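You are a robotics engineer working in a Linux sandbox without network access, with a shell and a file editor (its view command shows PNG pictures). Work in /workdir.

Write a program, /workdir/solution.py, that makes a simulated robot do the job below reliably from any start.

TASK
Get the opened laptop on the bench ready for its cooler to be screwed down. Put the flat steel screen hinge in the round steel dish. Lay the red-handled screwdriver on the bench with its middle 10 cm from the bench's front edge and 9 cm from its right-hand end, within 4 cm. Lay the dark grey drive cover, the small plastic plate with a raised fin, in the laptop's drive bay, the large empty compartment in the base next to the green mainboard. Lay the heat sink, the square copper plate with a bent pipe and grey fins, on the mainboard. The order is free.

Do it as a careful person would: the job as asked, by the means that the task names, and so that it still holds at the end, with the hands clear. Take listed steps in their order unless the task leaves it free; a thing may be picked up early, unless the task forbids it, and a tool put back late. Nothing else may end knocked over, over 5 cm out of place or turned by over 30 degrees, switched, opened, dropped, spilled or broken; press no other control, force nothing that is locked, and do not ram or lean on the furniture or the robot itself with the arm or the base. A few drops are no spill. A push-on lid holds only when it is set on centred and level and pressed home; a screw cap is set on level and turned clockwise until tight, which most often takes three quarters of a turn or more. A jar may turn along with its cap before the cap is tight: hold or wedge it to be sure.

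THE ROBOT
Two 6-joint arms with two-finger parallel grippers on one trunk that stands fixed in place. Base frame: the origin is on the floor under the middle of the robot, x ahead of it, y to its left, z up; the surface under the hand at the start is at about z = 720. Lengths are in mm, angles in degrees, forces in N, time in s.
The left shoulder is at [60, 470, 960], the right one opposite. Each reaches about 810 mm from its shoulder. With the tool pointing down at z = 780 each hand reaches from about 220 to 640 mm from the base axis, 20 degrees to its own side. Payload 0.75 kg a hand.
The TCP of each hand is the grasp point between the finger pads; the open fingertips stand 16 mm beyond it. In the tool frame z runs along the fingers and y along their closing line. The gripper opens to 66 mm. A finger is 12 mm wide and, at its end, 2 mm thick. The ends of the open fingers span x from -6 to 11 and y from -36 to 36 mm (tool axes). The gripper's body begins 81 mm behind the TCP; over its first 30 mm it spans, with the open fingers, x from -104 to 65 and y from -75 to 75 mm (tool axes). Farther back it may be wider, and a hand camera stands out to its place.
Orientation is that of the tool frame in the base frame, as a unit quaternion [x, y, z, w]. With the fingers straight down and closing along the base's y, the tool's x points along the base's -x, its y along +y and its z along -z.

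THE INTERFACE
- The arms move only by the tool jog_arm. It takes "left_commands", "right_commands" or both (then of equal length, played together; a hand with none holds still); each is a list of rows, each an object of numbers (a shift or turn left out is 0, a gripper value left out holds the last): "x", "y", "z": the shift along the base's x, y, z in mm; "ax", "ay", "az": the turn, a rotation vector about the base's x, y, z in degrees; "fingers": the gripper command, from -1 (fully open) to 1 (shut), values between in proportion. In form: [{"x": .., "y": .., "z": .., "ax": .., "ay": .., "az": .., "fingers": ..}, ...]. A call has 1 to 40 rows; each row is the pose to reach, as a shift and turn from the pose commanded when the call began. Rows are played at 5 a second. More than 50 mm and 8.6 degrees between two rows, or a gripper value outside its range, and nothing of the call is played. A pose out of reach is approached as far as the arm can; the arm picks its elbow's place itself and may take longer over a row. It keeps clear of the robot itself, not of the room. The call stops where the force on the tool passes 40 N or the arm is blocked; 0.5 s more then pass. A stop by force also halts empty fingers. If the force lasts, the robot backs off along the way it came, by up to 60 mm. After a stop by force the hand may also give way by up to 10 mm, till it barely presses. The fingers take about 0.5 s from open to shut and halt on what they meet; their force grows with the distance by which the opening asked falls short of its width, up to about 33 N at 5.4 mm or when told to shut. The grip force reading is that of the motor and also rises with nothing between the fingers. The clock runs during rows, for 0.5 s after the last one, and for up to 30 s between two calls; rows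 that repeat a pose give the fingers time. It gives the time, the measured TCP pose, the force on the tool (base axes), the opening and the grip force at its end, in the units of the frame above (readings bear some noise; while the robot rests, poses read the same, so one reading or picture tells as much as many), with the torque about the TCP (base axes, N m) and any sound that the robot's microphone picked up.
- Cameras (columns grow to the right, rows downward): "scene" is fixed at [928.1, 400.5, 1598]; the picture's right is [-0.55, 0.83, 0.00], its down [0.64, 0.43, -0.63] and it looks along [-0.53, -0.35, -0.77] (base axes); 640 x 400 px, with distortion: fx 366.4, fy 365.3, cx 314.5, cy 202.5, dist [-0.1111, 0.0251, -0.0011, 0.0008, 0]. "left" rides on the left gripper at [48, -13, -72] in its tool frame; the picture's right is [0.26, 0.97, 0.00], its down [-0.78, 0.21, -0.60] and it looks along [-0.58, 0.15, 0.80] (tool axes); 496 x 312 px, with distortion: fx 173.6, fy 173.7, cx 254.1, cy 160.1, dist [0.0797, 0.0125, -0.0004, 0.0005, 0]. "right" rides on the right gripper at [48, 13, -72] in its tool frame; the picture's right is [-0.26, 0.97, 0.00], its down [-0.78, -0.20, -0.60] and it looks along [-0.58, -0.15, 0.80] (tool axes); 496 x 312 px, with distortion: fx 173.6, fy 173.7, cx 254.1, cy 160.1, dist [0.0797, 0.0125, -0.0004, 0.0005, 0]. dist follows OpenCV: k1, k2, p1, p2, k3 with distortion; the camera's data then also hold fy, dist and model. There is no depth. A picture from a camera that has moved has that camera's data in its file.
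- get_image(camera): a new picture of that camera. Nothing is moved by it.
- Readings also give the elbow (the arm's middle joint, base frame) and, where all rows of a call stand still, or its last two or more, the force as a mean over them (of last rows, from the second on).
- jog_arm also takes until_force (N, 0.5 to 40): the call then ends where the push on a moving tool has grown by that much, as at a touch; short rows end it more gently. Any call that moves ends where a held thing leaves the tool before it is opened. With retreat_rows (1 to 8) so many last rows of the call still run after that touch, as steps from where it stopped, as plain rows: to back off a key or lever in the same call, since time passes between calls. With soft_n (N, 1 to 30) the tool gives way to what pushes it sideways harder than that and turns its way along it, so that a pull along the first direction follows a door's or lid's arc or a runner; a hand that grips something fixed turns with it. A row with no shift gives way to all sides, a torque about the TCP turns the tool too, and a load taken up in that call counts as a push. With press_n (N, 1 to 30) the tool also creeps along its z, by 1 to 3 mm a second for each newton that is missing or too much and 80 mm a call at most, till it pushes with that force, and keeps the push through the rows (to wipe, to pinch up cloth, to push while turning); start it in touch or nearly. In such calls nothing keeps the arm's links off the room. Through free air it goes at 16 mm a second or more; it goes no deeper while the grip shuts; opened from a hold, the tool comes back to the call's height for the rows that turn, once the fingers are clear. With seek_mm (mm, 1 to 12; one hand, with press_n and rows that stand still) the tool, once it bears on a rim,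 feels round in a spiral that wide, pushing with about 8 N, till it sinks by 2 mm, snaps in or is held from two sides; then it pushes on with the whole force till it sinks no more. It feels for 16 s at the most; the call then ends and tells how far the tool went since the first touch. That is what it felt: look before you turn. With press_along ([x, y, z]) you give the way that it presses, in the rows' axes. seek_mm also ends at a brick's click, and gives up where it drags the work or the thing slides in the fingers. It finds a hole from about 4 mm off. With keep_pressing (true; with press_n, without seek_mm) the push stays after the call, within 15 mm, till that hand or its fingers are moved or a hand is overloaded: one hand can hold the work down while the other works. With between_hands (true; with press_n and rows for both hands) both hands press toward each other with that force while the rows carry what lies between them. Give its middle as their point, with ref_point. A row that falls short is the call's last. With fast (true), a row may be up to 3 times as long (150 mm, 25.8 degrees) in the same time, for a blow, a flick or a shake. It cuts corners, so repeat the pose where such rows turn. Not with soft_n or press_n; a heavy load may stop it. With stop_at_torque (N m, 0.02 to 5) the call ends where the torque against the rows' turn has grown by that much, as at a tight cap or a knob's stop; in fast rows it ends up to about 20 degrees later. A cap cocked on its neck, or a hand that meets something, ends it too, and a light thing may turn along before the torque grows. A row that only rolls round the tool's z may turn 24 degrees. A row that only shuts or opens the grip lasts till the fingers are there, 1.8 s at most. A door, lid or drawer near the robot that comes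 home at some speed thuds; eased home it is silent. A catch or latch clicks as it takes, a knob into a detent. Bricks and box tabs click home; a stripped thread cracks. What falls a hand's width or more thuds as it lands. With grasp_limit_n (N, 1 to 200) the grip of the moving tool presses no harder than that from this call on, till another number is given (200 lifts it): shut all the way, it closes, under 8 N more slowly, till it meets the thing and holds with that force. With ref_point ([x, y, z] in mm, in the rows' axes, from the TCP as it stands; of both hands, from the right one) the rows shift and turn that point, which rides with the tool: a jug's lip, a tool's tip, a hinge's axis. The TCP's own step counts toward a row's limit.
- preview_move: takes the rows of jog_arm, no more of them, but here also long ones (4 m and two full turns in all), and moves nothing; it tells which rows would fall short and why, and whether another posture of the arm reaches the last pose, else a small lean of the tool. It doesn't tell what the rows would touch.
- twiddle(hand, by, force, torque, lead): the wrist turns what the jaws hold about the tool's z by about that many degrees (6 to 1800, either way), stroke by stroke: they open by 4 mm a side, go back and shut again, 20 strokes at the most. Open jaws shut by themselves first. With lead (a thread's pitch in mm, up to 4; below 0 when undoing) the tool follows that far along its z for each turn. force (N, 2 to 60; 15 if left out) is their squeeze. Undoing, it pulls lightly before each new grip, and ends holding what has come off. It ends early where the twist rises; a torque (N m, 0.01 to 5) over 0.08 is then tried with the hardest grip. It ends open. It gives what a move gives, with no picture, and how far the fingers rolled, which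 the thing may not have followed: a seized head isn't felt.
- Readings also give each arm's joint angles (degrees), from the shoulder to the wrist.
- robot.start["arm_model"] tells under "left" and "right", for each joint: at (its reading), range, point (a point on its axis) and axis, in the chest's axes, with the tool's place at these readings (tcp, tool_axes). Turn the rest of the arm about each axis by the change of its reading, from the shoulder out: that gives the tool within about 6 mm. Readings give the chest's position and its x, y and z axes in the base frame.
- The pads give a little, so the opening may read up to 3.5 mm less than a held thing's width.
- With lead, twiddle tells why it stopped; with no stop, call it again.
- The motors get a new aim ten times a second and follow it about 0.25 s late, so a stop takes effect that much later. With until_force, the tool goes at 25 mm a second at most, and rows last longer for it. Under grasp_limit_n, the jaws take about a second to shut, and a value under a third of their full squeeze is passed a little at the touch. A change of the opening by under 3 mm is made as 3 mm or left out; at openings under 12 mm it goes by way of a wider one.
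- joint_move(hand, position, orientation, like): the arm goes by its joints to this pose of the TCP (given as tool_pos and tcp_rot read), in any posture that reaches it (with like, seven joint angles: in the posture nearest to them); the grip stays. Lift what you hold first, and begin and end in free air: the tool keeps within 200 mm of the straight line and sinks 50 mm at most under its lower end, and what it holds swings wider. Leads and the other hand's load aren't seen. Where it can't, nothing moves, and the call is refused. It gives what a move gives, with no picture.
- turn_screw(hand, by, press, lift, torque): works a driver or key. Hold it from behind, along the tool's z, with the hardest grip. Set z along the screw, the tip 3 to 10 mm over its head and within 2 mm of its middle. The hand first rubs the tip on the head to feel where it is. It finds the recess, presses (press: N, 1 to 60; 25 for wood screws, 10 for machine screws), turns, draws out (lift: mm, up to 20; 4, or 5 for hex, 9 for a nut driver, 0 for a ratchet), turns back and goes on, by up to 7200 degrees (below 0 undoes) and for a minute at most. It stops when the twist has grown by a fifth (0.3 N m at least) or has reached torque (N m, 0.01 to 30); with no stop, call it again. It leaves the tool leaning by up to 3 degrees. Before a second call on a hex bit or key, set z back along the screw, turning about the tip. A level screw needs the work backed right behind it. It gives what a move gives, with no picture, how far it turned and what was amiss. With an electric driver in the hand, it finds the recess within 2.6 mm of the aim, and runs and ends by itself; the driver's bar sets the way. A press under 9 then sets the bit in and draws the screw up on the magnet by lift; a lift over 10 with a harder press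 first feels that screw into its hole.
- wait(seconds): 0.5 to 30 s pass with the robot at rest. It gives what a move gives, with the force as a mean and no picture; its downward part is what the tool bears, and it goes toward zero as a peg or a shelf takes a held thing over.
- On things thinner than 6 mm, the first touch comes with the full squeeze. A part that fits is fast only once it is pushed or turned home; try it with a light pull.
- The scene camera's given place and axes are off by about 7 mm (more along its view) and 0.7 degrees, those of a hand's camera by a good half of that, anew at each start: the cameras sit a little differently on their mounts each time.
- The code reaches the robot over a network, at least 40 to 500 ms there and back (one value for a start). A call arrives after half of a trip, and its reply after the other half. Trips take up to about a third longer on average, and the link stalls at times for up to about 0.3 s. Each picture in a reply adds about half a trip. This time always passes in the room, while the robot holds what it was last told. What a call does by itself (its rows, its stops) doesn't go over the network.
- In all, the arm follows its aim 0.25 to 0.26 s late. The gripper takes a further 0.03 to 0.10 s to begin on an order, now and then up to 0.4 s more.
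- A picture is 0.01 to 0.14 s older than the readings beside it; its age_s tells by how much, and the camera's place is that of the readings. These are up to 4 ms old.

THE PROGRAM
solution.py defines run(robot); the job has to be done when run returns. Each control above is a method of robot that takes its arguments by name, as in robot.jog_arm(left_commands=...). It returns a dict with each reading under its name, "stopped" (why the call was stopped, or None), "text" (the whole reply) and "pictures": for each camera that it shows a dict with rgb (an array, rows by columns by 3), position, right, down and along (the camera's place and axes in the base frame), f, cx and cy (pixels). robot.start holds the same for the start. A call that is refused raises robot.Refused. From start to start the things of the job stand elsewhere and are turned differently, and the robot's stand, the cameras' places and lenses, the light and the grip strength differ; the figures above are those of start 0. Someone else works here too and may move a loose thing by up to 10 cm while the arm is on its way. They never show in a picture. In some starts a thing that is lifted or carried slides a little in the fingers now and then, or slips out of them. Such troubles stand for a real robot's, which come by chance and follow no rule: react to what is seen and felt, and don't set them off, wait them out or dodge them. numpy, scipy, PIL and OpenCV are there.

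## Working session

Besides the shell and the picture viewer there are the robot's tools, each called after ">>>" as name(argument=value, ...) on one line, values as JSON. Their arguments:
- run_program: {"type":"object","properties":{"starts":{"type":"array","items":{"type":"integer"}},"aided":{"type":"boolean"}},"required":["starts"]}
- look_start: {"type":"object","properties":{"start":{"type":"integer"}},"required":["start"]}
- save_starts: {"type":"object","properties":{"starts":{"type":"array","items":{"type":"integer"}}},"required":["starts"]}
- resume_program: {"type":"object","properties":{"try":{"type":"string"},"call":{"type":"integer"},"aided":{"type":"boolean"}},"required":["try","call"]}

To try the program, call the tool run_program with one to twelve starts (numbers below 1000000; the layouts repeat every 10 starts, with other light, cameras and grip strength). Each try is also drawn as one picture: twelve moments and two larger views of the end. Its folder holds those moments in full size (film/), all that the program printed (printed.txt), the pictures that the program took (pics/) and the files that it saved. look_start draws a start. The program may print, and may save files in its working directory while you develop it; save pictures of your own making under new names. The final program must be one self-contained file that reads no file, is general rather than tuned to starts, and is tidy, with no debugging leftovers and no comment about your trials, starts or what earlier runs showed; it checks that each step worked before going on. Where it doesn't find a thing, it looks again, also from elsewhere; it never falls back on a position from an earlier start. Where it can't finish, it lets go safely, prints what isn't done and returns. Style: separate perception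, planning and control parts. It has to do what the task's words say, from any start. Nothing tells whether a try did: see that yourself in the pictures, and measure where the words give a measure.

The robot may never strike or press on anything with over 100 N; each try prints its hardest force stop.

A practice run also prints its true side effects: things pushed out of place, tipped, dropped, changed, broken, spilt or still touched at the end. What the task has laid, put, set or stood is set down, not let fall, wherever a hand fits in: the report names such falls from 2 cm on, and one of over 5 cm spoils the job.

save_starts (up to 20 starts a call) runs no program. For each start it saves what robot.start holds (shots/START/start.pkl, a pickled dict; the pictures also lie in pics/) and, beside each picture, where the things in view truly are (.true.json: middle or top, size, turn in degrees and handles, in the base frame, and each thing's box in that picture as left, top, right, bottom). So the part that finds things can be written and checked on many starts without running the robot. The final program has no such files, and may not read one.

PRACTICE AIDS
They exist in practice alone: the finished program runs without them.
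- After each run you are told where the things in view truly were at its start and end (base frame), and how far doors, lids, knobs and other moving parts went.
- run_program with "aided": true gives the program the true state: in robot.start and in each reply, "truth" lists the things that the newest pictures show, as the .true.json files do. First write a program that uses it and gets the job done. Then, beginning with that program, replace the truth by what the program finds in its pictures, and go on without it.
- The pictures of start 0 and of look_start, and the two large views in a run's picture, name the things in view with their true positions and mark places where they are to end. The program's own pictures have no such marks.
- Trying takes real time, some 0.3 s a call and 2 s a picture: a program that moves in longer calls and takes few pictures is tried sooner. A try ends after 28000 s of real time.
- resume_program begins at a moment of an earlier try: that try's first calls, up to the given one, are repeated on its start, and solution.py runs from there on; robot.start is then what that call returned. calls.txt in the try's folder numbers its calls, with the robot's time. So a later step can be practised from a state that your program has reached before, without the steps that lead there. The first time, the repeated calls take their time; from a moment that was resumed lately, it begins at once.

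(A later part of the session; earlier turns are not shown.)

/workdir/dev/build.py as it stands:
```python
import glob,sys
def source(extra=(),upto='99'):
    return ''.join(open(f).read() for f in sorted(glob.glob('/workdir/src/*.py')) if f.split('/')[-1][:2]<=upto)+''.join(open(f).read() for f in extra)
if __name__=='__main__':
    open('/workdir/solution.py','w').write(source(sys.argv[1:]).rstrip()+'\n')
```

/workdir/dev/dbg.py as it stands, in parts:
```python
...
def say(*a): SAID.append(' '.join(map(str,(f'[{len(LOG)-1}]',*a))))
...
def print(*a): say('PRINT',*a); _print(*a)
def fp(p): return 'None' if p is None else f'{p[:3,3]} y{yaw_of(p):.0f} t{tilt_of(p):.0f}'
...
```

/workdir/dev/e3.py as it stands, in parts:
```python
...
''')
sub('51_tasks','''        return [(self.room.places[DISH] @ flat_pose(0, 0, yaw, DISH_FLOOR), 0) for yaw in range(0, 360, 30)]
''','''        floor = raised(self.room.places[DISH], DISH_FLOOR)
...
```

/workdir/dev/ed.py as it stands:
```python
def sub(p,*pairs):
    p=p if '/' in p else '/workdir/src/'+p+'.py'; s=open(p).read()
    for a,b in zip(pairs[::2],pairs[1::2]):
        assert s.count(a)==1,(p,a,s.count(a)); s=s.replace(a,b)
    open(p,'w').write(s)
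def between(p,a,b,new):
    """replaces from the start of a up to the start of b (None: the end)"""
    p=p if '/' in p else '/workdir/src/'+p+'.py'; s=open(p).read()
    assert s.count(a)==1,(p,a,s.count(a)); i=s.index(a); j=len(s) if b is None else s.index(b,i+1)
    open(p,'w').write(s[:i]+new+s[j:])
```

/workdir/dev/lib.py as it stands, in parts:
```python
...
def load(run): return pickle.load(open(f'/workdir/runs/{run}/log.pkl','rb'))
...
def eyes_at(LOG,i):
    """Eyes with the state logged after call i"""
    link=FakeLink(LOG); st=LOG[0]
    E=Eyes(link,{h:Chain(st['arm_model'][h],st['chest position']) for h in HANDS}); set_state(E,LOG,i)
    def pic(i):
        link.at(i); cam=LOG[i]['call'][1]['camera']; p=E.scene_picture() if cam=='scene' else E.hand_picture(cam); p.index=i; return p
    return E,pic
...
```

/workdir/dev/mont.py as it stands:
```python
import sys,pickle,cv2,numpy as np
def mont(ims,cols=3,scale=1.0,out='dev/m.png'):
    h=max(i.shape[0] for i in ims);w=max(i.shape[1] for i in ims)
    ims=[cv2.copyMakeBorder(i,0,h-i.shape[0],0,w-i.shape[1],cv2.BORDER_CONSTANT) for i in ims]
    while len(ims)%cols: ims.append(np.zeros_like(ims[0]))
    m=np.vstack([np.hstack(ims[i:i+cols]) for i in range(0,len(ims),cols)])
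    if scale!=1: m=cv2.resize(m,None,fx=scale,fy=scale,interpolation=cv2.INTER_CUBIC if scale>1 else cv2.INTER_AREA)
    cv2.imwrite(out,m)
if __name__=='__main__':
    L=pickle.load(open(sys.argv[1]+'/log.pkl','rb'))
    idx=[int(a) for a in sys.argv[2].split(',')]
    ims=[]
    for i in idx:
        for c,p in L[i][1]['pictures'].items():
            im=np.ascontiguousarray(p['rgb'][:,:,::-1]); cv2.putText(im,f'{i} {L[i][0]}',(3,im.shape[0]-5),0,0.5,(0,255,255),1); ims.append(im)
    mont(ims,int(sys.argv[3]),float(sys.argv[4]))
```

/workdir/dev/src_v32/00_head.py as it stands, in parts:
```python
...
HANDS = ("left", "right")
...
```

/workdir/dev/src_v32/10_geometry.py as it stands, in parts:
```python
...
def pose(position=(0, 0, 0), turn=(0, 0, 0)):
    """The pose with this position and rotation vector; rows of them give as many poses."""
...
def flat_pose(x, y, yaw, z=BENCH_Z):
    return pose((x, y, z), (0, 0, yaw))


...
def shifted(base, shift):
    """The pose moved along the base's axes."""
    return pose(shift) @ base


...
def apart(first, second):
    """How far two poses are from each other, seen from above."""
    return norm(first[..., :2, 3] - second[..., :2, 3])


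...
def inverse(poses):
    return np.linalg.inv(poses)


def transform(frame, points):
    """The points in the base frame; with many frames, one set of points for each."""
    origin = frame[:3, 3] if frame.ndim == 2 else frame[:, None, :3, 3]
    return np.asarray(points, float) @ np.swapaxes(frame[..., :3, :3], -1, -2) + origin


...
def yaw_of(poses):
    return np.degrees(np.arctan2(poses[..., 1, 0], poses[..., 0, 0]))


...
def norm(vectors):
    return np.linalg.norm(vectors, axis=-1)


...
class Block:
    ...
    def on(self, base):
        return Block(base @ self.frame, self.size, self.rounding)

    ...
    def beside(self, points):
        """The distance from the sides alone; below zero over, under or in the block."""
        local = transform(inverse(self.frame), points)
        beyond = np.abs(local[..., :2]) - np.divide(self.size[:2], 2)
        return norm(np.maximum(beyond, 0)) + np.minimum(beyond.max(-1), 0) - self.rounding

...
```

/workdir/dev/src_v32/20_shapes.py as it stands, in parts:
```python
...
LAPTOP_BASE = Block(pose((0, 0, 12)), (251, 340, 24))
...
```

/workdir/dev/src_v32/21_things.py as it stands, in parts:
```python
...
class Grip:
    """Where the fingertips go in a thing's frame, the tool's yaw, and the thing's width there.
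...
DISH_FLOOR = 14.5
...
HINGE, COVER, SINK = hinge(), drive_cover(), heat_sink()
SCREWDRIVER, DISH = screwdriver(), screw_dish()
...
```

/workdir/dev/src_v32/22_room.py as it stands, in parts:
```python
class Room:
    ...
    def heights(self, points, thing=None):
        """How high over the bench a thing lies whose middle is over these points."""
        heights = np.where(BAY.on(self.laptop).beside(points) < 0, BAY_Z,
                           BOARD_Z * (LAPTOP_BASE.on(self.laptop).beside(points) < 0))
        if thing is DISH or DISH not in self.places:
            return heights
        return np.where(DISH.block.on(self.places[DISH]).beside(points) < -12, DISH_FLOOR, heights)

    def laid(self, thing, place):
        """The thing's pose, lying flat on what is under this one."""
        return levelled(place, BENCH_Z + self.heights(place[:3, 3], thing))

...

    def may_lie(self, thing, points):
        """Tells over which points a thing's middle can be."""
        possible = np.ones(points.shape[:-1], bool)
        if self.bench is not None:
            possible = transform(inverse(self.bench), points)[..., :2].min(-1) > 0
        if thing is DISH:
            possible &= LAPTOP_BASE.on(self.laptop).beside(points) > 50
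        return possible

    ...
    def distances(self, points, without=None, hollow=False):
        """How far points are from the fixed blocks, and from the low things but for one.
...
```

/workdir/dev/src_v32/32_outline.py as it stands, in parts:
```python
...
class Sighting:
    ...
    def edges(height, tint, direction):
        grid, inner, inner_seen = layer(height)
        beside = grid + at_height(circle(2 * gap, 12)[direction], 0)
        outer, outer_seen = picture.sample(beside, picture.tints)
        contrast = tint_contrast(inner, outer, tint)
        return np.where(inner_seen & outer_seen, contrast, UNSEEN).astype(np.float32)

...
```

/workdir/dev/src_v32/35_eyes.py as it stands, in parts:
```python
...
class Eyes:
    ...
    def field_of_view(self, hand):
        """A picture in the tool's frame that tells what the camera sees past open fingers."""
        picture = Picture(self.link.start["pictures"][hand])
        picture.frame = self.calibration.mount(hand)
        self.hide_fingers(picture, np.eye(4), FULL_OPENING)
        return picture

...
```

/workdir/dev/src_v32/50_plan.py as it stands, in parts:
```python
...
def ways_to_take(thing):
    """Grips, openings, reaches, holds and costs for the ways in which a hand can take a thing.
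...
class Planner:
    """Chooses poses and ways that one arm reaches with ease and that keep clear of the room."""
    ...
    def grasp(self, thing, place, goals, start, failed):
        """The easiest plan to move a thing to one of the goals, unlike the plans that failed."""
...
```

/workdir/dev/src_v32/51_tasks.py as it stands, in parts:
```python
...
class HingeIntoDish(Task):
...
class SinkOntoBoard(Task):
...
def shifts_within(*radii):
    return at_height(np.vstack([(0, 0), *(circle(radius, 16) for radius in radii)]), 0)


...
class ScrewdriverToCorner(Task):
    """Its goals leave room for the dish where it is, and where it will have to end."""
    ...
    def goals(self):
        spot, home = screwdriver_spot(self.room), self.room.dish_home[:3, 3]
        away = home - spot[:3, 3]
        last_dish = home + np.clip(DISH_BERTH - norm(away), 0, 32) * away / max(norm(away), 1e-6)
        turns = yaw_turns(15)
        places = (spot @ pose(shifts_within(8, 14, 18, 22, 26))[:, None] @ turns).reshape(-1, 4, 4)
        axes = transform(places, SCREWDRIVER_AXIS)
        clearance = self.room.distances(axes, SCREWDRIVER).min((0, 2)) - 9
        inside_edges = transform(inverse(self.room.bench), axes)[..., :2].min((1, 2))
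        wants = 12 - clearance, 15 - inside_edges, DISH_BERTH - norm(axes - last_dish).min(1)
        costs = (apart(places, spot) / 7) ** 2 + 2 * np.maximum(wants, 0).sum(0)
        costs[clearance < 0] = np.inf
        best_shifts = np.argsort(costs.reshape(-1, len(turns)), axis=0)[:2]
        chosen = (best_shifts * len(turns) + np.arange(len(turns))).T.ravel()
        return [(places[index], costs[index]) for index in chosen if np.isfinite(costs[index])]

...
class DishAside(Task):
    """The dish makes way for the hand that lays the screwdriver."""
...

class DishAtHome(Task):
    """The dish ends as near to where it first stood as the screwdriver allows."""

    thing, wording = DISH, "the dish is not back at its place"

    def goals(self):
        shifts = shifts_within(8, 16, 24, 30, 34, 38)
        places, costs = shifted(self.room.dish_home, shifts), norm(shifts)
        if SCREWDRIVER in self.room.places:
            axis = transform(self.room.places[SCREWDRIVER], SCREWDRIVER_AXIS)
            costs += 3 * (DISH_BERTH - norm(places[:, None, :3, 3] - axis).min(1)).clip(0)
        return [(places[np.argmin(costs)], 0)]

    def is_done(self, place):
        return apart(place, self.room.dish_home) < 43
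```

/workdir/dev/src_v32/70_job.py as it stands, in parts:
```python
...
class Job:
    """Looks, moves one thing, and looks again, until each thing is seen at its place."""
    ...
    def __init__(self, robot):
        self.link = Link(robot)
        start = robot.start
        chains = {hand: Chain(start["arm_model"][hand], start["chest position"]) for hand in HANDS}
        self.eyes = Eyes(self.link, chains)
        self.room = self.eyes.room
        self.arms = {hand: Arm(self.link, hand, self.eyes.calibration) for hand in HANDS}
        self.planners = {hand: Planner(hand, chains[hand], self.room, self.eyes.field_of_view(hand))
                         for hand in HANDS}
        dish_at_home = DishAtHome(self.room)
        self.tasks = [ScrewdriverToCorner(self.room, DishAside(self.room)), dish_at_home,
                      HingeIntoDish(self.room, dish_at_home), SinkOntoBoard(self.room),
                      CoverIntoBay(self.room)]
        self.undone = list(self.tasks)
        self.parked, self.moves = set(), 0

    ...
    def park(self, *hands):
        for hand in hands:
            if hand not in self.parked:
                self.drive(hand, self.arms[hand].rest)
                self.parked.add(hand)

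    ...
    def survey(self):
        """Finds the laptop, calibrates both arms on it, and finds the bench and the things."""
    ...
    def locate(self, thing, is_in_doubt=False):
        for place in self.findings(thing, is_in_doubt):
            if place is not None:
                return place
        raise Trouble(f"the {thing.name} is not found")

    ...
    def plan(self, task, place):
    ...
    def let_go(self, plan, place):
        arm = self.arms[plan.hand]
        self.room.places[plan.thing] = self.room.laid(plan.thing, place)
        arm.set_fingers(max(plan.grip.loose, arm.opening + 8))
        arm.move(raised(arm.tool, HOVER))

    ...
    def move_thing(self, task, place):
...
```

```bash
cd /workdir/dev; python3 - <<'E'
from ed import *
sub('51_tasks','''class DishAtHome(Task):''','''class DishOffHinge(Task):
    """The dish makes way for the hand that takes a hinge which lies close beside it."""

    thing = DISH

    def goals(self):
        start, shifts = self.room.places[DISH], shifts_within(20, 40, 60, 80, 100, 120)
        places = shifted(start, shifts)
        ways = np.linspace(start[:3, 3], places[:, :3, 3], 5)
        clearances = self.room.distances(ways, DISH).min(0).clip(max=80)
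        wants = clearances[0] - clearances.min(0), 75 - self.room.inside_edges(ways[-1])
        costs = norm(shifts) + 4 * (160 - apart(places, self.room.places[HINGE])).clip(0)
        costs += 20 * np.maximum(wants, 0).sum(0) + 2 * (80 - clearances[-1])
        return [(places[np.argmin(costs)], 0)]

    def is_done(self, place):
        hinge = self.room.places[HINGE]
        is_on_bench = self.room.heights(hinge[:3, 3]) == 0
        return not is_on_bench or apart(place, hinge) > 135


class DishAtHome(Task):''',
'''        inside_edges = transform(inverse(self.room.bench), axes)[..., :2].min((1, 2))
''','''        inside_edges = self.room.inside_edges(axes).min(1)
''')
sub('22_room','''    def may_lie(self, thing, points):
        """Tells over which points a thing's middle can be."""
        possible = np.ones(points.shape[:-1], bool)
        if self.bench is not None:
            possible = transform(inverse(self.bench), points)[..., :2].min(-1) > 0
''','''    def set_down(self, thing, place):
        """Notes where a thing has been let go; a hinge in the dish has gone along with it."""
        place = self.laid(thing, place)
        hinge = self.places.get(HINGE)
        if thing is DISH and hinge is not None and self.heights(hinge[:3, 3]) == DISH_FLOOR:
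            self.places[HINGE] = place @ inverse(self.places[DISH]) @ hinge
        self.places[thing] = place

    def inside_edges(self, points):
        """How far points are from the nearer one of the bench's front and right edges."""
        return transform(inverse(self.bench), points)[..., :2].min(-1)

    def may_lie(self, thing, points):
        """Tells over which points a thing's middle can be."""
        possible = np.ones(points.shape[:-1], bool)
        if self.bench is not None:
            possible = self.inside_edges(points) > 0
''')
sub('70_job','''        dish_at_home = DishAtHome(self.room)
        self.tasks = [ScrewdriverToCorner(self.room, DishAside(self.room)), dish_at_home,
                      HingeIntoDish(self.room, dish_at_home), SinkOntoBoard(self.room),
''','''        self.tasks = [ScrewdriverToCorner(self.room, DishAside(self.room)), DishAtHome(self.room),
                      HingeIntoDish(self.room, DishOffHinge(self.room)), SinkOntoBoard(self.room),
''','''        self.room.places[plan.thing] = self.room.laid(plan.thing, place)
''','''        self.room.set_down(plan.thing, place)
''')
E
cat > t121.py <<'E'
# offline: plan costs for a hinge on the bench near the dish, before and after the dish makes way
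from lib import *
rng=np.random.default_rng(1); ims=[]
for f in sorted(glob.glob('/workdir/runs/038_start18*/log.pkl')+glob.glob('/workdir/runs/037_start184/log.pkl')+glob.glob('/workdir/runs/037_start178/log.pkl')):
    LOG,EV=pickle.load(open(f,'rb')); E,_=eyes_at(LOG,len(LOG)-2); r=E.room
    r.dish_home=r.places[DISH]; home=r.places[DISH].copy(); r.places.pop(SINK); r.places.pop(COVER)
    ch=E.calibration.chains['right']; P=Planner('right',ch,r,E.field_of_view('right')); T=HingeIntoDish(r); D=DishOffHinge(r)
    start=(r.laptop@pose((-86,-125,0)))[:3,3]
    print(f.split('/')[3])
    n=0
    while n<6:
        r.places[DISH]=home
        p=start+rng.uniform(0,1.2)*(home[:3,3]-start)+np.r_[rng.normal(0,25,2),0]
        h=flat_pose(*p[:2],rng.uniform(-180,180) if n%2 else rng.normal(-15,25)); c=transform(h,HINGE.corners)
        if norm(c[:,:2]-home[:2,3]).min()<55 or LAPTOP_BASE.on(r.laptop).beside(c).min()<0: continue
        r.places[HINGE]=h; n+=1
        def cost():
            pl=P.grasp(HINGE,h,T.goals(),ch.home,[]); z=pl.reach
            return f'{pl.cost:6.1f} lean {np.degrees(np.arcsin(-z[2,0])):3.0f} roll {np.degrees(np.arcsin(z[2,1])):3.0f}'
        a=cost(); done=D.is_done(home); s=f'  d {apart(h,home):4.0f} wall {LAPTOP_BASE.on(r.laptop).beside(c).min():3.0f} yaw {yaw_of(h):4.0f} | {a} | '
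        if not done:
            g=D.goals()[0][0]; pl=P.grasp(DISH,home,[(g,0)],ch.home,[]); r.places[DISH]=g
            s+=f'shift {(g-home)[:2,3].round()} d {apart(h,g):4.0f} clear {r.distances(g[None,:3,3],DISH).min():.0f} edge {r.inside_edges(g[:3,3]):.0f} drag cost {pl.cost:.0f} | {cost()}'
        print(s)
E
python3 t121.py
```

```text
037_start178
  d  104 wall  16 yaw   -0 |  100.4 lean   0 roll   0 | shift [ 74. -31.] d  152 clear 82 edge 164 drag cost 2 |   89.0 lean   0 roll   5
  d   65 wall  55 yaw   14 |   37.5 lean   8 roll   0 | shift [111. -46.] d  154 clear 79 edge 149 drag cost 2 |    0.8 lean   0 roll   0
  d  102 wall  19 yaw   -0 |  104.7 lean -16 roll   0 | shift [ 74. -31.] d  157 clear 82 edge 164 drag cost 2 |   59.0 lean   0 roll   5
  d   86 wall  35 yaw   51 |   81.1 lean -26 roll   0 | shift [ 74. -31.] d  158 clear 82 edge 164 drag cost 2 |    0.9 lean   0 roll   0
  d  100 wall  21 yaw    7 |   91.6 lean  16 roll   0 | shift [ 92. -38.] d  158 clear 79 edge 157 drag cost 2 |   34.1 lean   8 roll   5
  d   89 wall  31 yaw  179 |   34.0 lean   0 roll   0 | shift [ 92. -38.] d  156 clear 79 edge 157 drag cost 2 |    0.8 lean   0 roll   0
037_start184
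  d   70 wall   6 yaw   16 |   81.1 lean  -8 roll   0 | shift [111. -46.] d  163 clear 80 edge 191 drag cost 2 |   81.2 lean  -8 roll   0
  d  110 wall   1 yaw -100 |   32.2 lean -16 roll  -5 | shift [60.  0.] d  157 clear 91 edge 166 drag cost 2 |    1.4 lean   0 roll   0
  d   76 wall  49 yaw  -33 |   61.1 lean  16 roll   0 | shift [-31. -74.] d  140 clear 59 edge 75 drag cost 2 |    1.2 lean   0 roll   0
  d   68 wall 153 yaw -159 |   24.2 lean   8 roll   0 | shift [111.  46.] d  158 clear 54 edge 217 drag cost 3 |   24.8 lean   8 roll   0
  d   68 wall  12 yaw    2 |   92.0 lean   0 roll  -5 | shift [-31. -74.] d  148 clear 59 edge 75 drag cost 2 |   92.4 lean   0 roll  -5
  d  109 wall  13 yaw   97 |    4.4 lean  -8 roll   0 | shift [60.  0.] d  160 clear 91 edge 166 drag cost 2 |    1.2 lean   0 roll   0
038_start180
  d   68 wall 119 yaw  -15 |   12.4 lean   8 roll   0 | shift [111. -46.] d  122 clear 83 edge 92 drag cost 3 |    1.7 lean   8 roll   0
  d  137 wall  38 yaw   -9 |    4.0 lean   0 roll   0 | 
  d  133 wall  35 yaw  -27 |    0.9 lean   0 roll   0 | shift [ 55. -23.] d  165 clear 76 edge 115 drag cost 2 |    0.9 lean   0 roll   0
  d   93 wall  79 yaw  172 |    8.2 lean   0 roll   0 | shift [ 92. -38.] d  159 clear 82 edge 100 drag cost 2 |    1.0 lean   0 roll   0
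  d  164 wall   2 yaw  -33 |   34.7 lean -16 roll   5 | 
  d  102 wall  60 yaw  -76 |    3.6 lean  -8 roll   0 | shift [ 92. -38.] d  167 clear 82 edge 100 drag cost 2 |    1.0 lean   0 roll   0
038_start181
  d   91 wall  84 yaw   14 |   34.5 lean -16 roll  -5 | shift [111. -46.] d  153 clear 82 edge 100 drag cost 2 |    0.8 lean   0 roll   0
  d  149 wall  66 yaw  -73 |    1.1 lean   0 roll   0 | 
  d  111 wall  51 yaw  -73 |    1.0 lean   0 roll   0 | shift [80.  0.] d  156 clear 94 edge 146 drag cost 2 |    0.9 lean   0 roll   0
  d  134 wall  49 yaw -152 |   18.0 lean -16 roll  -5 | shift [60.  0.] d  161 clear 88 edge 146 drag cost 2 |    0.9 lean   0 roll   0
  d   84 wall  86 yaw   17 |   80.7 lean -16 roll   0 | shift [111. -46.] d  163 clear 82 edge 100 drag cost 2 |    0.9 lean   0 roll   0
  d  157 wall   3 yaw   76 |    1.4 lean   0 roll   0 | 
038_start182
  d   90 wall 228 yaw  -22 |  170.5 lean   8 roll  -5 | shift [57. 57.] d  161 clear 109 edge 123 drag cost 2 |  159.7 lean   0 roll  -5
  d  106 wall  51 yaw  -57 |   40.4 lean  -8 roll  -5 | shift [80.  0.] d  160 clear 89 edge 146 drag cost 2 |   15.9 lean -16 roll  -5
  d  116 wall  28 yaw   -5 |   23.7 lean   0 roll   0 | shift [120.   0.] d  151 clear 89 edge 171 drag cost 2 |   20.3 lean   0 roll   5
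  d  137 wall  14 yaw -163 |   15.0 lean   0 roll   0 | 
  d  120 wall  30 yaw  -15 |   12.4 lean  -8 roll   0 | shift [18. -8.] d  122 clear 82 edge 85 drag cost 2 |   12.4 lean  -8 roll   0
  d  108 wall  27 yaw  154 |   89.0 lean  16 roll  -5 | shift [120.   0.] d  163 clear 89 edge 171 drag cost 2 |    1.1 lean   0 roll   0
038_start183
  d  125 wall   1 yaw   -7 |   55.7 lean  -8 roll   5 | shift [ 15. -37.] d  163 clear 95 edge 155 drag cost 2 |   55.8 lean  -8 roll   5
  d   81 wall   7 yaw   44 |   90.0 lean  16 roll   0 | shift [ 57. -57.] d  158 clear 87 edge 166 drag cost 2 |   19.9 lean  16 roll   5
  d   78 wall  10 yaw   20 |   90.9 lean -16 roll  -5 | shift [ 71. -71.] d  167 clear 79 edge 151 drag cost 2 |   89.1 lean -16 roll  -5
  d  103 wall  11 yaw -161 |   52.1 lean  -8 roll   0 | shift [ 42. -42.] d  162 clear 97 edge 180 drag cost 2 |   18.7 lean   8 roll   5
  d   76 wall  15 yaw    3 |   98.8 lean   8 roll   5 | shift [ 71. -71.] d  160 clear 79 edge 151 drag cost 2 |   98.8 lean   8 roll   5
  d   83 wall   8 yaw   -2 |  130.2 lean   0 roll   5 | shift [ 71. -71.] d  169 clear 79 edge 151 drag cost 2 |   97.7 lean   0 roll  -5
038_start185
  d   73 wall  16 yaw    5 |   95.7 lean   8 roll   5 | shift [ 85. -85.] d  151 clear 62 edge 152 drag cost 2 |   95.6 lean   8 roll   5
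  d  108 wall   2 yaw  170 |   34.7 lean  26 roll  -5 | shift [ 55. -23.] d  157 clear 82 edge 126 drag cost 2 |    2.0 lean   8 roll   0
  d   84 wall   4 yaw    3 |   97.2 lean -16 roll   5 | shift [ 92. -38.] d  171 clear 99 edge 163 drag cost 2 |   13.1 lean  -8 roll   0
  d   85 wall  23 yaw  -14 |  111.2 lean   0 roll   5 | shift [ 85. -85.] d  137 clear 62 edge 152 drag cost 2 |   22.9 lean   0 roll   5
  d   67 wall   8 yaw   16 |   72.8 lean  -8 roll   0 | shift [111. -46.] d  153 clear 107 edge 181 drag cost 2 |   73.0 lean   0 roll  -5
  d   76 wall   9 yaw    5 |   74.4 lean  -8 roll   5 | shift [ 85. -85.] d  158 clear 62 edge 152 drag cost 2 |   72.8 lean   8 roll  -5
038_start186
  d   72 wall   7 yaw  -49 |   18.3 lean   0 roll   0 | shift [ 28. -28.] d   79 clear 47 edge 82 drag cost 2 |   50.4 lean -16 roll   0
  d   91 wall   5 yaw   39 |   77.8 lean  -8 roll -14 | shift [120.   0.] d  170 clear 88 edge 174 drag cost 2 |    7.8 lean  16 roll   0
  d   71 wall   3 yaw  -11 |   65.1 lean  -8 roll   0 | shift [111. -46.] d  131 clear 71 edge 164 drag cost 2 |   65.0 lean  -8 roll   0
  d  114 wall  22 yaw  150 |    4.6 lean  16 roll   0 | shift [80.  0.] d  165 clear 88 edge 134 drag cost 2 |    0.9 lean   0 roll   0
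  d   65 wall   9 yaw  -25 |   71.4 lean -16 roll   5 | shift [111. -46.] d  118 clear 71 edge 164 drag cost 2 |   37.5 lean  -8 roll   5
  d  100 wall   0 yaw -140 |   24.3 lean   8 roll   0 | shift [100.   0.] d  167 clear 88 edge 154 drag cost 2 |    0.8 lean   0 roll   0
038_start187
  d   92 wall  94 yaw    9 |   74.5 lean -16 roll   0 | shift [120.   0.] d  144 clear 106 edge 129 drag cost 2 |    0.8 lean   0 roll   0
  d   69 wall 113 yaw   24 |   13.2 lean   8 roll   0 | shift [111. -46.] d  166 clear 86 edge 83 drag cost 2 |    0.9 lean   0 roll   0
  d   87 wall  94 yaw  -26 |   53.9 lean  38 roll  -5 | shift [ 92. -38.] d  165 clear 73 edge 91 drag cost 2 |    0.7 lean   0 roll   0
  d  154 wall  31 yaw  -14 |   11.9 lean  -8 roll   0 | 
  d  104 wall  88 yaw    9 |   31.0 lean  -8 roll   5 | shift [100.   0.] d  168 clear 104 edge 129 drag cost 2 |    0.9 lean   0 roll   0
  d  130 wall  74 yaw    4 |    1.3 lean   0 roll   0 | shift [60.  0.] d  168 clear 83 edge 129 drag cost 2 |    0.8 lean   0 roll   0
038_start189
  d   93 wall  22 yaw   13 |  103.2 lean  -8 roll   5 | shift [ 92. -38.] d  156 clear 72 edge 159 drag cost 2 |   31.1 lean   8 roll   5
  d   79 wall 131 yaw  -65 |   42.3 lean   0 roll   5 | shift [74. 31.] d  159 clear 106 edge 155 drag cost 2 |    1.5 lean   0 roll   0
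  d   97 wall  17 yaw  -41 |   86.8 lean  -8 roll   0 | shift [ 14. -14.] d  104 clear 74 edge 94 drag cost 2 |   25.7 lean -16 roll   0
  d   94 wall   7 yaw   62 |   17.6 lean  -8 roll   0 | shift [ 92. -38.] d  164 clear 72 edge 159 drag cost 2 |    2.3 lean   8 roll   0
  d  104 wall   0 yaw  -34 |   78.9 lean   0 roll   5 | shift [ 74. -31.] d  154 clear 74 edge 154 drag cost 2 |   45.7 lean -26 roll   5
  d   82 wall  36 yaw   26 |   93.5 lean   0 roll   5 | shift [ 92. -38.] d  171 clear 72 edge 159 drag cost 2 |    0.8 lean   0 roll   0
```

```bash
cd /workdir/dev; cat > x7.py <<'E'

# ---- dev only: other grips of the hinge, tried on the open bench
CANDS={'main':HINGE.grips[0],'barrel':Grip((2.8,17,1),90,6.2,finesse=3),'warm':Grip((19.3,-6.5,0),76,13.5,finesse=3),'long':Grip((-13.5,14,0),90,38.8,finesse=3,gap=7)}
class Staging(Task):
    thing=HINGE
    def goals(self): return [(self.goal,0)]
def work(self):
    self.survey(); task=Staging(self.room); rng=np.random.default_rng(3)
    for n,name in enumerate(['main']+['barrel','warm','long']*3):
        HINGE.grips=(CANDS[name],); ways_to_take.cache_clear(); task.failed_plans=[]
        task.goal=self.room.laptop@flat_pose((-60,10)[n%2],-245,rng.uniform(-25,25),0)
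        say('=====',name)
        try:
            place=self.locate(HINGE,task.is_in_doubt); task.is_in_doubt=False
            self.move_thing(task,place); say('RESULT',name,'ok; goal',fp(task.goal))
        except Trouble as t: say('RESULT',name,t); task.is_in_doubt=False
    self.locate(HINGE); self.park(*HANDS)
Job.work=work
E
python3 build.py dbg.py x7.py
```

```text
(no output)
```

>>> run_program(starts=[250,251], aided=true)

```text
start 250: the program ran to its end; ended at 368 s after 225 calls; force stops 0; side effects: none; picture: runs/041_start250/film.png
truly, at the start (base frame, mm): steel screen hinge middle [365.0, -55.0, 739.0], turned -90.0 degrees; screw dish middle [385.0, -327.0, 741.0], turned 144.0 degrees; red screwdriver middle [584.0, -197.0, 729.0], turned -157.0 degrees; repair bench top [638.0, 383.0, 720.0], turned -90.0 degrees; grey drive cover middle [571.0, 440.0, 733.0], turned -121.0 degrees; laptop drive bay top [433.0, 168.0, 723.0], turned -90.0 degrees; copper heat sink middle [409.0, 367.0, 725.0], turned -66.0 degrees; green mainboard middle [424.0, 18.0, 734.0], turned -90.0 degrees; opened laptop middle [451.0, 70.0, 731.0], turned -90.0 degrees; laptop screen lid middle [641.0, 69.0, 835.0], turned to 124.0 degrees (shut 0.0, open 124.0); silver fan rotor middle [532.0, 13.0, 743.0], turned to 0.0 degrees (shut 0.0, open 360.0); silver blower fan middle [538.0, 13.0, 742.0], turned -76.0 degrees; white antenna wire middle [694.0, 254.0, 721.0]; white ribbon cable middle [632.0, -381.0, 721.0], its own corners [[598.0, -367.0, 720.0], [659.0, -405.0, 720.0], [666.0, -395.0, 720.0], [605.0, -357.0, 720.0]], 100% lying open
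truly, at the end (base frame, mm): steel screen hinge middle [453.0, -169.0, 723.0], turned -110.0 degrees; screw dish middle [385.0, -327.0, 741.0], turned 144.0 degrees; red screwdriver middle [584.0, -197.0, 729.0], turned -157.0 degrees; repair bench top [638.0, 383.0, 720.0], turned -90.0 degrees; grey drive cover middle [571.0, 440.0, 733.0], turned -121.0 degrees; laptop drive bay top [433.0, 168.0, 723.0], turned -90.0 degrees; copper heat sink middle [409.0, 367.0, 725.0], turned -66.0 degrees; green mainboard middle [424.0, 18.0, 734.0], turned -90.0 degrees
truly, parts that move: laptop screen lid turns from 0 (shut) to 124 (open) degrees: 124 at the start, 124 to 124 on the way, 124 at the end; silver fan rotor turns from 0 (shut) to 360 (open) degrees: 0 at the start, 0 to 0 on the way, 0 at the end; mainboard start button slides from 0 (shut) to 1 (open) mm: -0 at the start, -0 to -0 on the way, -0 at the end
Not done: the screwdriver is not at its place; the dish is not back at its place; the hinge is not in the dish; the heat sink is not on the mainboard; the drive cover is not in the drive bay.
calls 226 pics 64 cpu 96

start 251: the program ran to its end; ended at 518 s after 251 calls; force stops 0; side effects: none; picture: runs/041_start251/film.png
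truly, at the start (base frame, mm): steel screen hinge middle [365.0, -55.0, 739.0], turned -90.0 degrees; screw dish middle [383.0, -329.0, 741.0], turned -164.0 degrees; red screwdriver middle [558.0, -172.0, 729.0], turned -38.0 degrees; repair bench top [638.0, 383.0, 720.0], turned -90.0 degrees; grey drive cover middle [567.0, 423.0, 733.0], turned -107.0 degrees; laptop drive bay top [433.0, 168.0, 723.0], turned -90.0 degrees; copper heat sink middle [407.0, 355.0, 725.0], turned 102.0 degrees; green mainboard middle [424.0, 18.0, 734.0], turned -90.0 degrees; opened laptop middle [451.0, 70.0, 731.0], turned -90.0 degrees; laptop screen lid middle [641.0, 69.0, 835.0], turned to 124.0 degrees (shut 0.0, open 124.0); silver fan rotor middle [532.0, 13.0, 743.0], turned to 0.0 degrees (shut 0.0, open 360.0); silver blower fan middle [538.0, 13.0, 742.0], turned -76.0 degrees; white antenna wire middle [694.0, 254.0, 721.0]; white ribbon cable middle [632.0, -381.0, 721.0], its own corners [[598.0, -367.0, 720.0], [659.0, -405.0, 720.0], [666.0, -395.0, 720.0], [605.0, -357.0, 720.0]], 100% lying open
truly, at the end (base frame, mm): steel screen hinge middle [580.0, -153.0, 723.0], turned 85.0 degrees; screw dish middle [383.0, -329.0, 741.0], turned -164.0 degrees; red screwdriver middle [568.0, -226.0, 728.0], turned -39.0 degrees; repair bench top [638.0, 383.0, 720.0], turned -90.0 degrees; grey drive cover middle [567.0, 423.0, 733.0], turned -107.0 degrees; laptop drive bay top [433.0, 169.0, 723.0], turned -90.0 degrees; copper heat sink middle [407.0, 355.0, 725.0], turned 102.0 degrees; green mainboard middle [424.0, 19.0, 734.0], turned -90.0 degrees
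truly, parts that move: laptop screen lid turns from 0 (shut) to 124 (open) degrees: 124 at the start, 124 to 124.3 on the way, 124.3 at the end; silver fan rotor turns from 0 (shut) to 360 (open) degrees: 0 at the start, 0 to 0.1 on the way, 0.1 at the end; mainboard start button slides from 0 (shut) to 1 (open) mm: -0 at the start, -0 to -0 on the way, -0 at the end
Not done: the screwdriver is not at its place; the dish is not back at its place; the hinge is not in the dish; the heat sink is not on the mainboard; the drive cover is not in the drive bay.
calls 252 pics 72 cpu 179
```

```bash
cd /workdir/runs; for d in 041_*; do echo "#### $d"; sed -n '/=====/,$p' $d/dbg.txt | grep -v "gone?" | grep "=====\|RESULT\|fingers 0\|lowered\|tipped\|plan\|askew" | cut -c1-130; done
```

```text
#### 041_start250
[47] ===== main
[49] plan hinge right w18.3 cost 0.9 lean 0 roll 0 goal [ -60.  -245.4    0. ] y-21 t0
[55] lowered open 35.9 miss [-1.5 -0.3  2.1] f [-11.9, -16.6, 6.2]
[56] fingers 0 17.0
[58] tipped? hinge False 0.6s  T [362. -59. 780.] y0 t1 z776.0
[66] lowered open 17.0 miss [1.6 0.5 1.9] f [-4.6, -3.6, 4.4]
[68] RESULT main ok; goal [ 390.1 -172.5  720. ] y-20 t0
[68] ===== barrel
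[70] plan hinge right w6.2 cost 1.2 lean 0 roll 0 goal [  10. -245.    0.] y-13 t0
[78] lowered open 24.4 miss [0.8 0.8 4.2] f [0.0, -1.5, 10.8]
[79] fingers 0 5.5
[81] tipped? hinge False 0.7s  T [ 395. -173.  771.] y-21 t0 z767.0
[89] lowered open 5.5 miss [-0.9  0.1  1.7] f [1.6, 1.0, 3.5]
[91] RESULT barrel ok; goal [ 460.1 -171.6  720. ] y-13 t0
[91] ===== warm
[93] plan hinge right w13.5 cost 2.0 lean 8 roll 0 goal [ -60. -245.    0.] y15 t0
[102] lowered open 31.1 miss [-2.1 -0.7  2. ] f [-2.0, -0.5, 4.6]
[103] fingers 0 0.0
[105] RESULT warm the fingers missed the hinge
[105] ===== long
[107] plan hinge right w38.8 cost 1.3 lean 0 roll 0 goal [  10. -245.    0.] y4 t0
[113] lowered open 57.0 miss [-0.5  0.4  2. ] f [-15.2, -11.7, 4.9]
[114] fingers 0 19.2
[116] RESULT long the fingers missed the hinge
[116] ===== barrel
[118] plan hinge right w6.2 cost 0.7 lean 0 roll 0 goal [ -60. -245.    0.] y-20 t0
[132] lowered open 23.7 miss [0.6 0.8 3.7] f [9.8, 6.5, 11.8]
[133] fingers 0 5.5
[135] tipped? hinge False 0.8s  T [ 476. -153.  769.] y-24 t1 z765.0
[144] lowered open 5.5 miss [-0.4 -0.9  0.4] f [-9.0, -8.0, 3.6]
[146] RESULT barrel ok; goal [ 390.1 -172.1  720. ] y-20 t0
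[146] ===== warm
[148] plan hinge right w13.5 cost 1.9 lean 0 roll 0 goal [  10. -245.    0.] y-3 t0
[155] lowered open 31.1 miss [-0.9 -0.1  1.3] f [-10.1, -9.7, 5.5]
[156] fingers 0 0.0
[158] RESULT warm the fingers missed the hinge
[158] ===== long
[160] plan hinge right w38.8 cost 0.6 lean 0 roll 0 goal [ -60. -245.    0.] y-1 t0
[168] lowered open 57.0 miss [-0.3  0.7  2. ] f [2.2, 1.7, 6.6]
[169] fingers 0 19.2
[171] RESULT long the fingers missed the hinge
[171] ===== barrel
[173] plan hinge right w6.2 cost 0.5 lean 0 roll 0 goal [  10. -245.    0.] y-17 t0
[181] lowered open 25.2 miss [0.8 2.  4.3] f [-2.4, -1.9, 10.8]
[182] fingers 0 5.5
[184] tipped? hinge False 0.8s  T [ 385. -167.  778.] y-21 t17 z768.0
[192] lowered open 5.5 miss [-2.5 -0.1  2. ] f [-4.3, -3.6, 6.0]
[194] RESULT barrel ok; goal [ 460.1 -171.6  720. ] y-17 t0
[194] ===== warm
[196] plan hinge right w13.5 cost 2.4 lean 0 roll 0 goal [ -60. -245.    0.] y12 t0
[203] lowered open 31.8 miss [0.1 0.7 1.7] f [5.6, 3.4, 4.1]
[204] fingers 0 0.0
[206] RESULT warm the fingers missed the hinge
[206] ===== long
[208] plan hinge right w38.8 cost 0.2 lean 0 roll 0 goal [  10. -245.    0.] y-19 t0
[218] lowered open 57.0 miss [0.4 1.1 1.6] f [-5.3, -2.1, 7.0]
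[219] fingers 0 19.2
[221] RESULT long the fingers missed the hinge
#### 041_start251
[47] ===== main
[49] plan hinge right w18.3 cost 0.9 lean 0 roll 0 goal [ -60.4 -244.6    0. ] y-21 t0
[56] lowered open 35.9 miss [-1.9  0.3 -0.2] f [3.3, 4.3, 3.4]
[57] fingers 0 22.9
[59] tipped? hinge False 0.6s  T [365. -52. 784.] y-1 t1 z781.0
[68] lowered open 17.0 miss [2.3 0.6 3.7] f [-2.2, -3.5, 9.2]
[70] RESULT main ok; goal [ 396.8 -177.1  720. ] y-21 t0
[70] ===== barrel
[72] plan hinge right w6.2 cost 1.2 lean 0 roll 0 goal [  10. -245.    0.] y-13 t0
[80] lowered open 24.1 miss [1.2 2.1 5.5] f [-10.6, -8.6, 11.3]
[81] fingers 0 5.2
[83] tipped? hinge False 0.5s  T [ 393. -174.  774.] y-20 t0 z771.0
[92] lowered open 5.2 miss [-0.7 -1.2  0.9] f [-14.5, -11.1, 4.6]
[94] RESULT barrel ok; goal [ 467.2 -178.2  720. ] y-14 t0
[94] ===== warm
[96] plan hinge right w13.5 cost 0.6 lean 0 roll 0 goal [ -60. -245.    0.] y15 t0
[102] lowered open 31.1 miss [0.1 0.  2.3] f [-13.0, -9.0, 4.0]
[103] fingers 0 0.0
[105] RESULT warm the fingers missed the hinge
[105] ===== long
[109] plan hinge right w38.8 cost 17.8 lean 0 roll 0 goal [  10. -245.    0.] y4 t0
[121] lowered open 57.0 miss [ 0.7 -0.   3.9] f [-2.9, -3.4, 11.2]
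[122] fingers 0 5.2
[124] RESULT long the fingers missed the hinge
[124] ===== barrel
[126] plan hinge right w6.2 cost 8.0 lean -16 roll 0 goal [ -60. -245.    0.] y-20 t0
[137] lowered open 24.1 miss [0.6 0.  3.6] f [-5.5, -4.6, 10.7]
[138] fingers 0 5.2
[140] tipped? hinge False 0.8s  T [ 443. -135.  772.] y-16 t0 z768.0
[149] lowered open 5.2 miss [-1.3 -1.4 -0.2] f [-1.8, -3.1, 3.6]
[151] RESULT barrel ok; goal [ 397.2 -177.5  720. ] y-21 t0
[151] ===== warm
[153] plan hinge right w13.5 cost 0.9 lean 0 roll 0 goal [  10. -245.    0.] y-3 t0
[160] lowered open 31.1 miss [-0.6  0.5  1.8] f [10.4, 8.4, -3.4]
[161] fingers 0 0.0
[163] RESULT warm the fingers missed the hinge
[163] ===== long
[165] plan hinge right w38.8 cost 22.9 lean -16 roll 0 goal [ -60. -245.    0.] y-1 t0
[176] lowered open 57.4 miss [1.6 0.6 4.7] f [-5.6, -6.0, 10.5]
[177] fingers 0 5.2
[179] RESULT long the fingers missed the hinge
[179] ===== barrel
[181] plan hinge right w6.2 cost 12.6 lean -16 roll 0 goal [  10. -245.    0.] y-17 t0
[191] lowered open 24.8 miss [ 1.1 -0.2  3.8] f [-4.1, -5.0, 12.4]
[192] fingers 0 5.2
[194] tipped? hinge False 0.8s  T [ 383. -129.  773.] y-17 t0 z769.0
[202] lowered open 5.2 miss [-2.9 -1.2  1. ] f [-9.2, -5.6, 5.2]
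[204] RESULT barrel ok; goal [ 467.2 -178.2  720. ] y-18 t0
[204] ===== warm
[206] plan hinge right w13.5 cost 0.8 lean 0 roll 0 goal [ -60. -245.    0.] y12 t0
[216] lowered open 31.1 miss [ 1.9 -0.9  2. ] f [10.7, 4.8, 8.1]
[217] fingers 0 0.0
[219] RESULT warm the fingers missed the hinge
[219] ===== long
[230] askew hinge 130 [ 575.8 -151.2  720.8] y-154 t3 q0.62 s1.00 look0  T [ 569. -147.  723.] y208 t0 z720.0
[237] askew hinge 45 [ 575.  -149.9  721.4] y-152 t2 q0.65 s1.00 look0  T [ 569. -147.  723.] y208 t0 z720.0
[237] plan hinge right w38.8 cost 212.7 lean 8 roll -5 goal [  10. -245.    0.] y-19 t0
[245] lowered open 65.9 miss [ 1.2 -0.5  5.2] f [-16.9, -9.5, 9.6]
[246] fingers 0 5.5
[248] RESULT long the fingers missed the hinge
```

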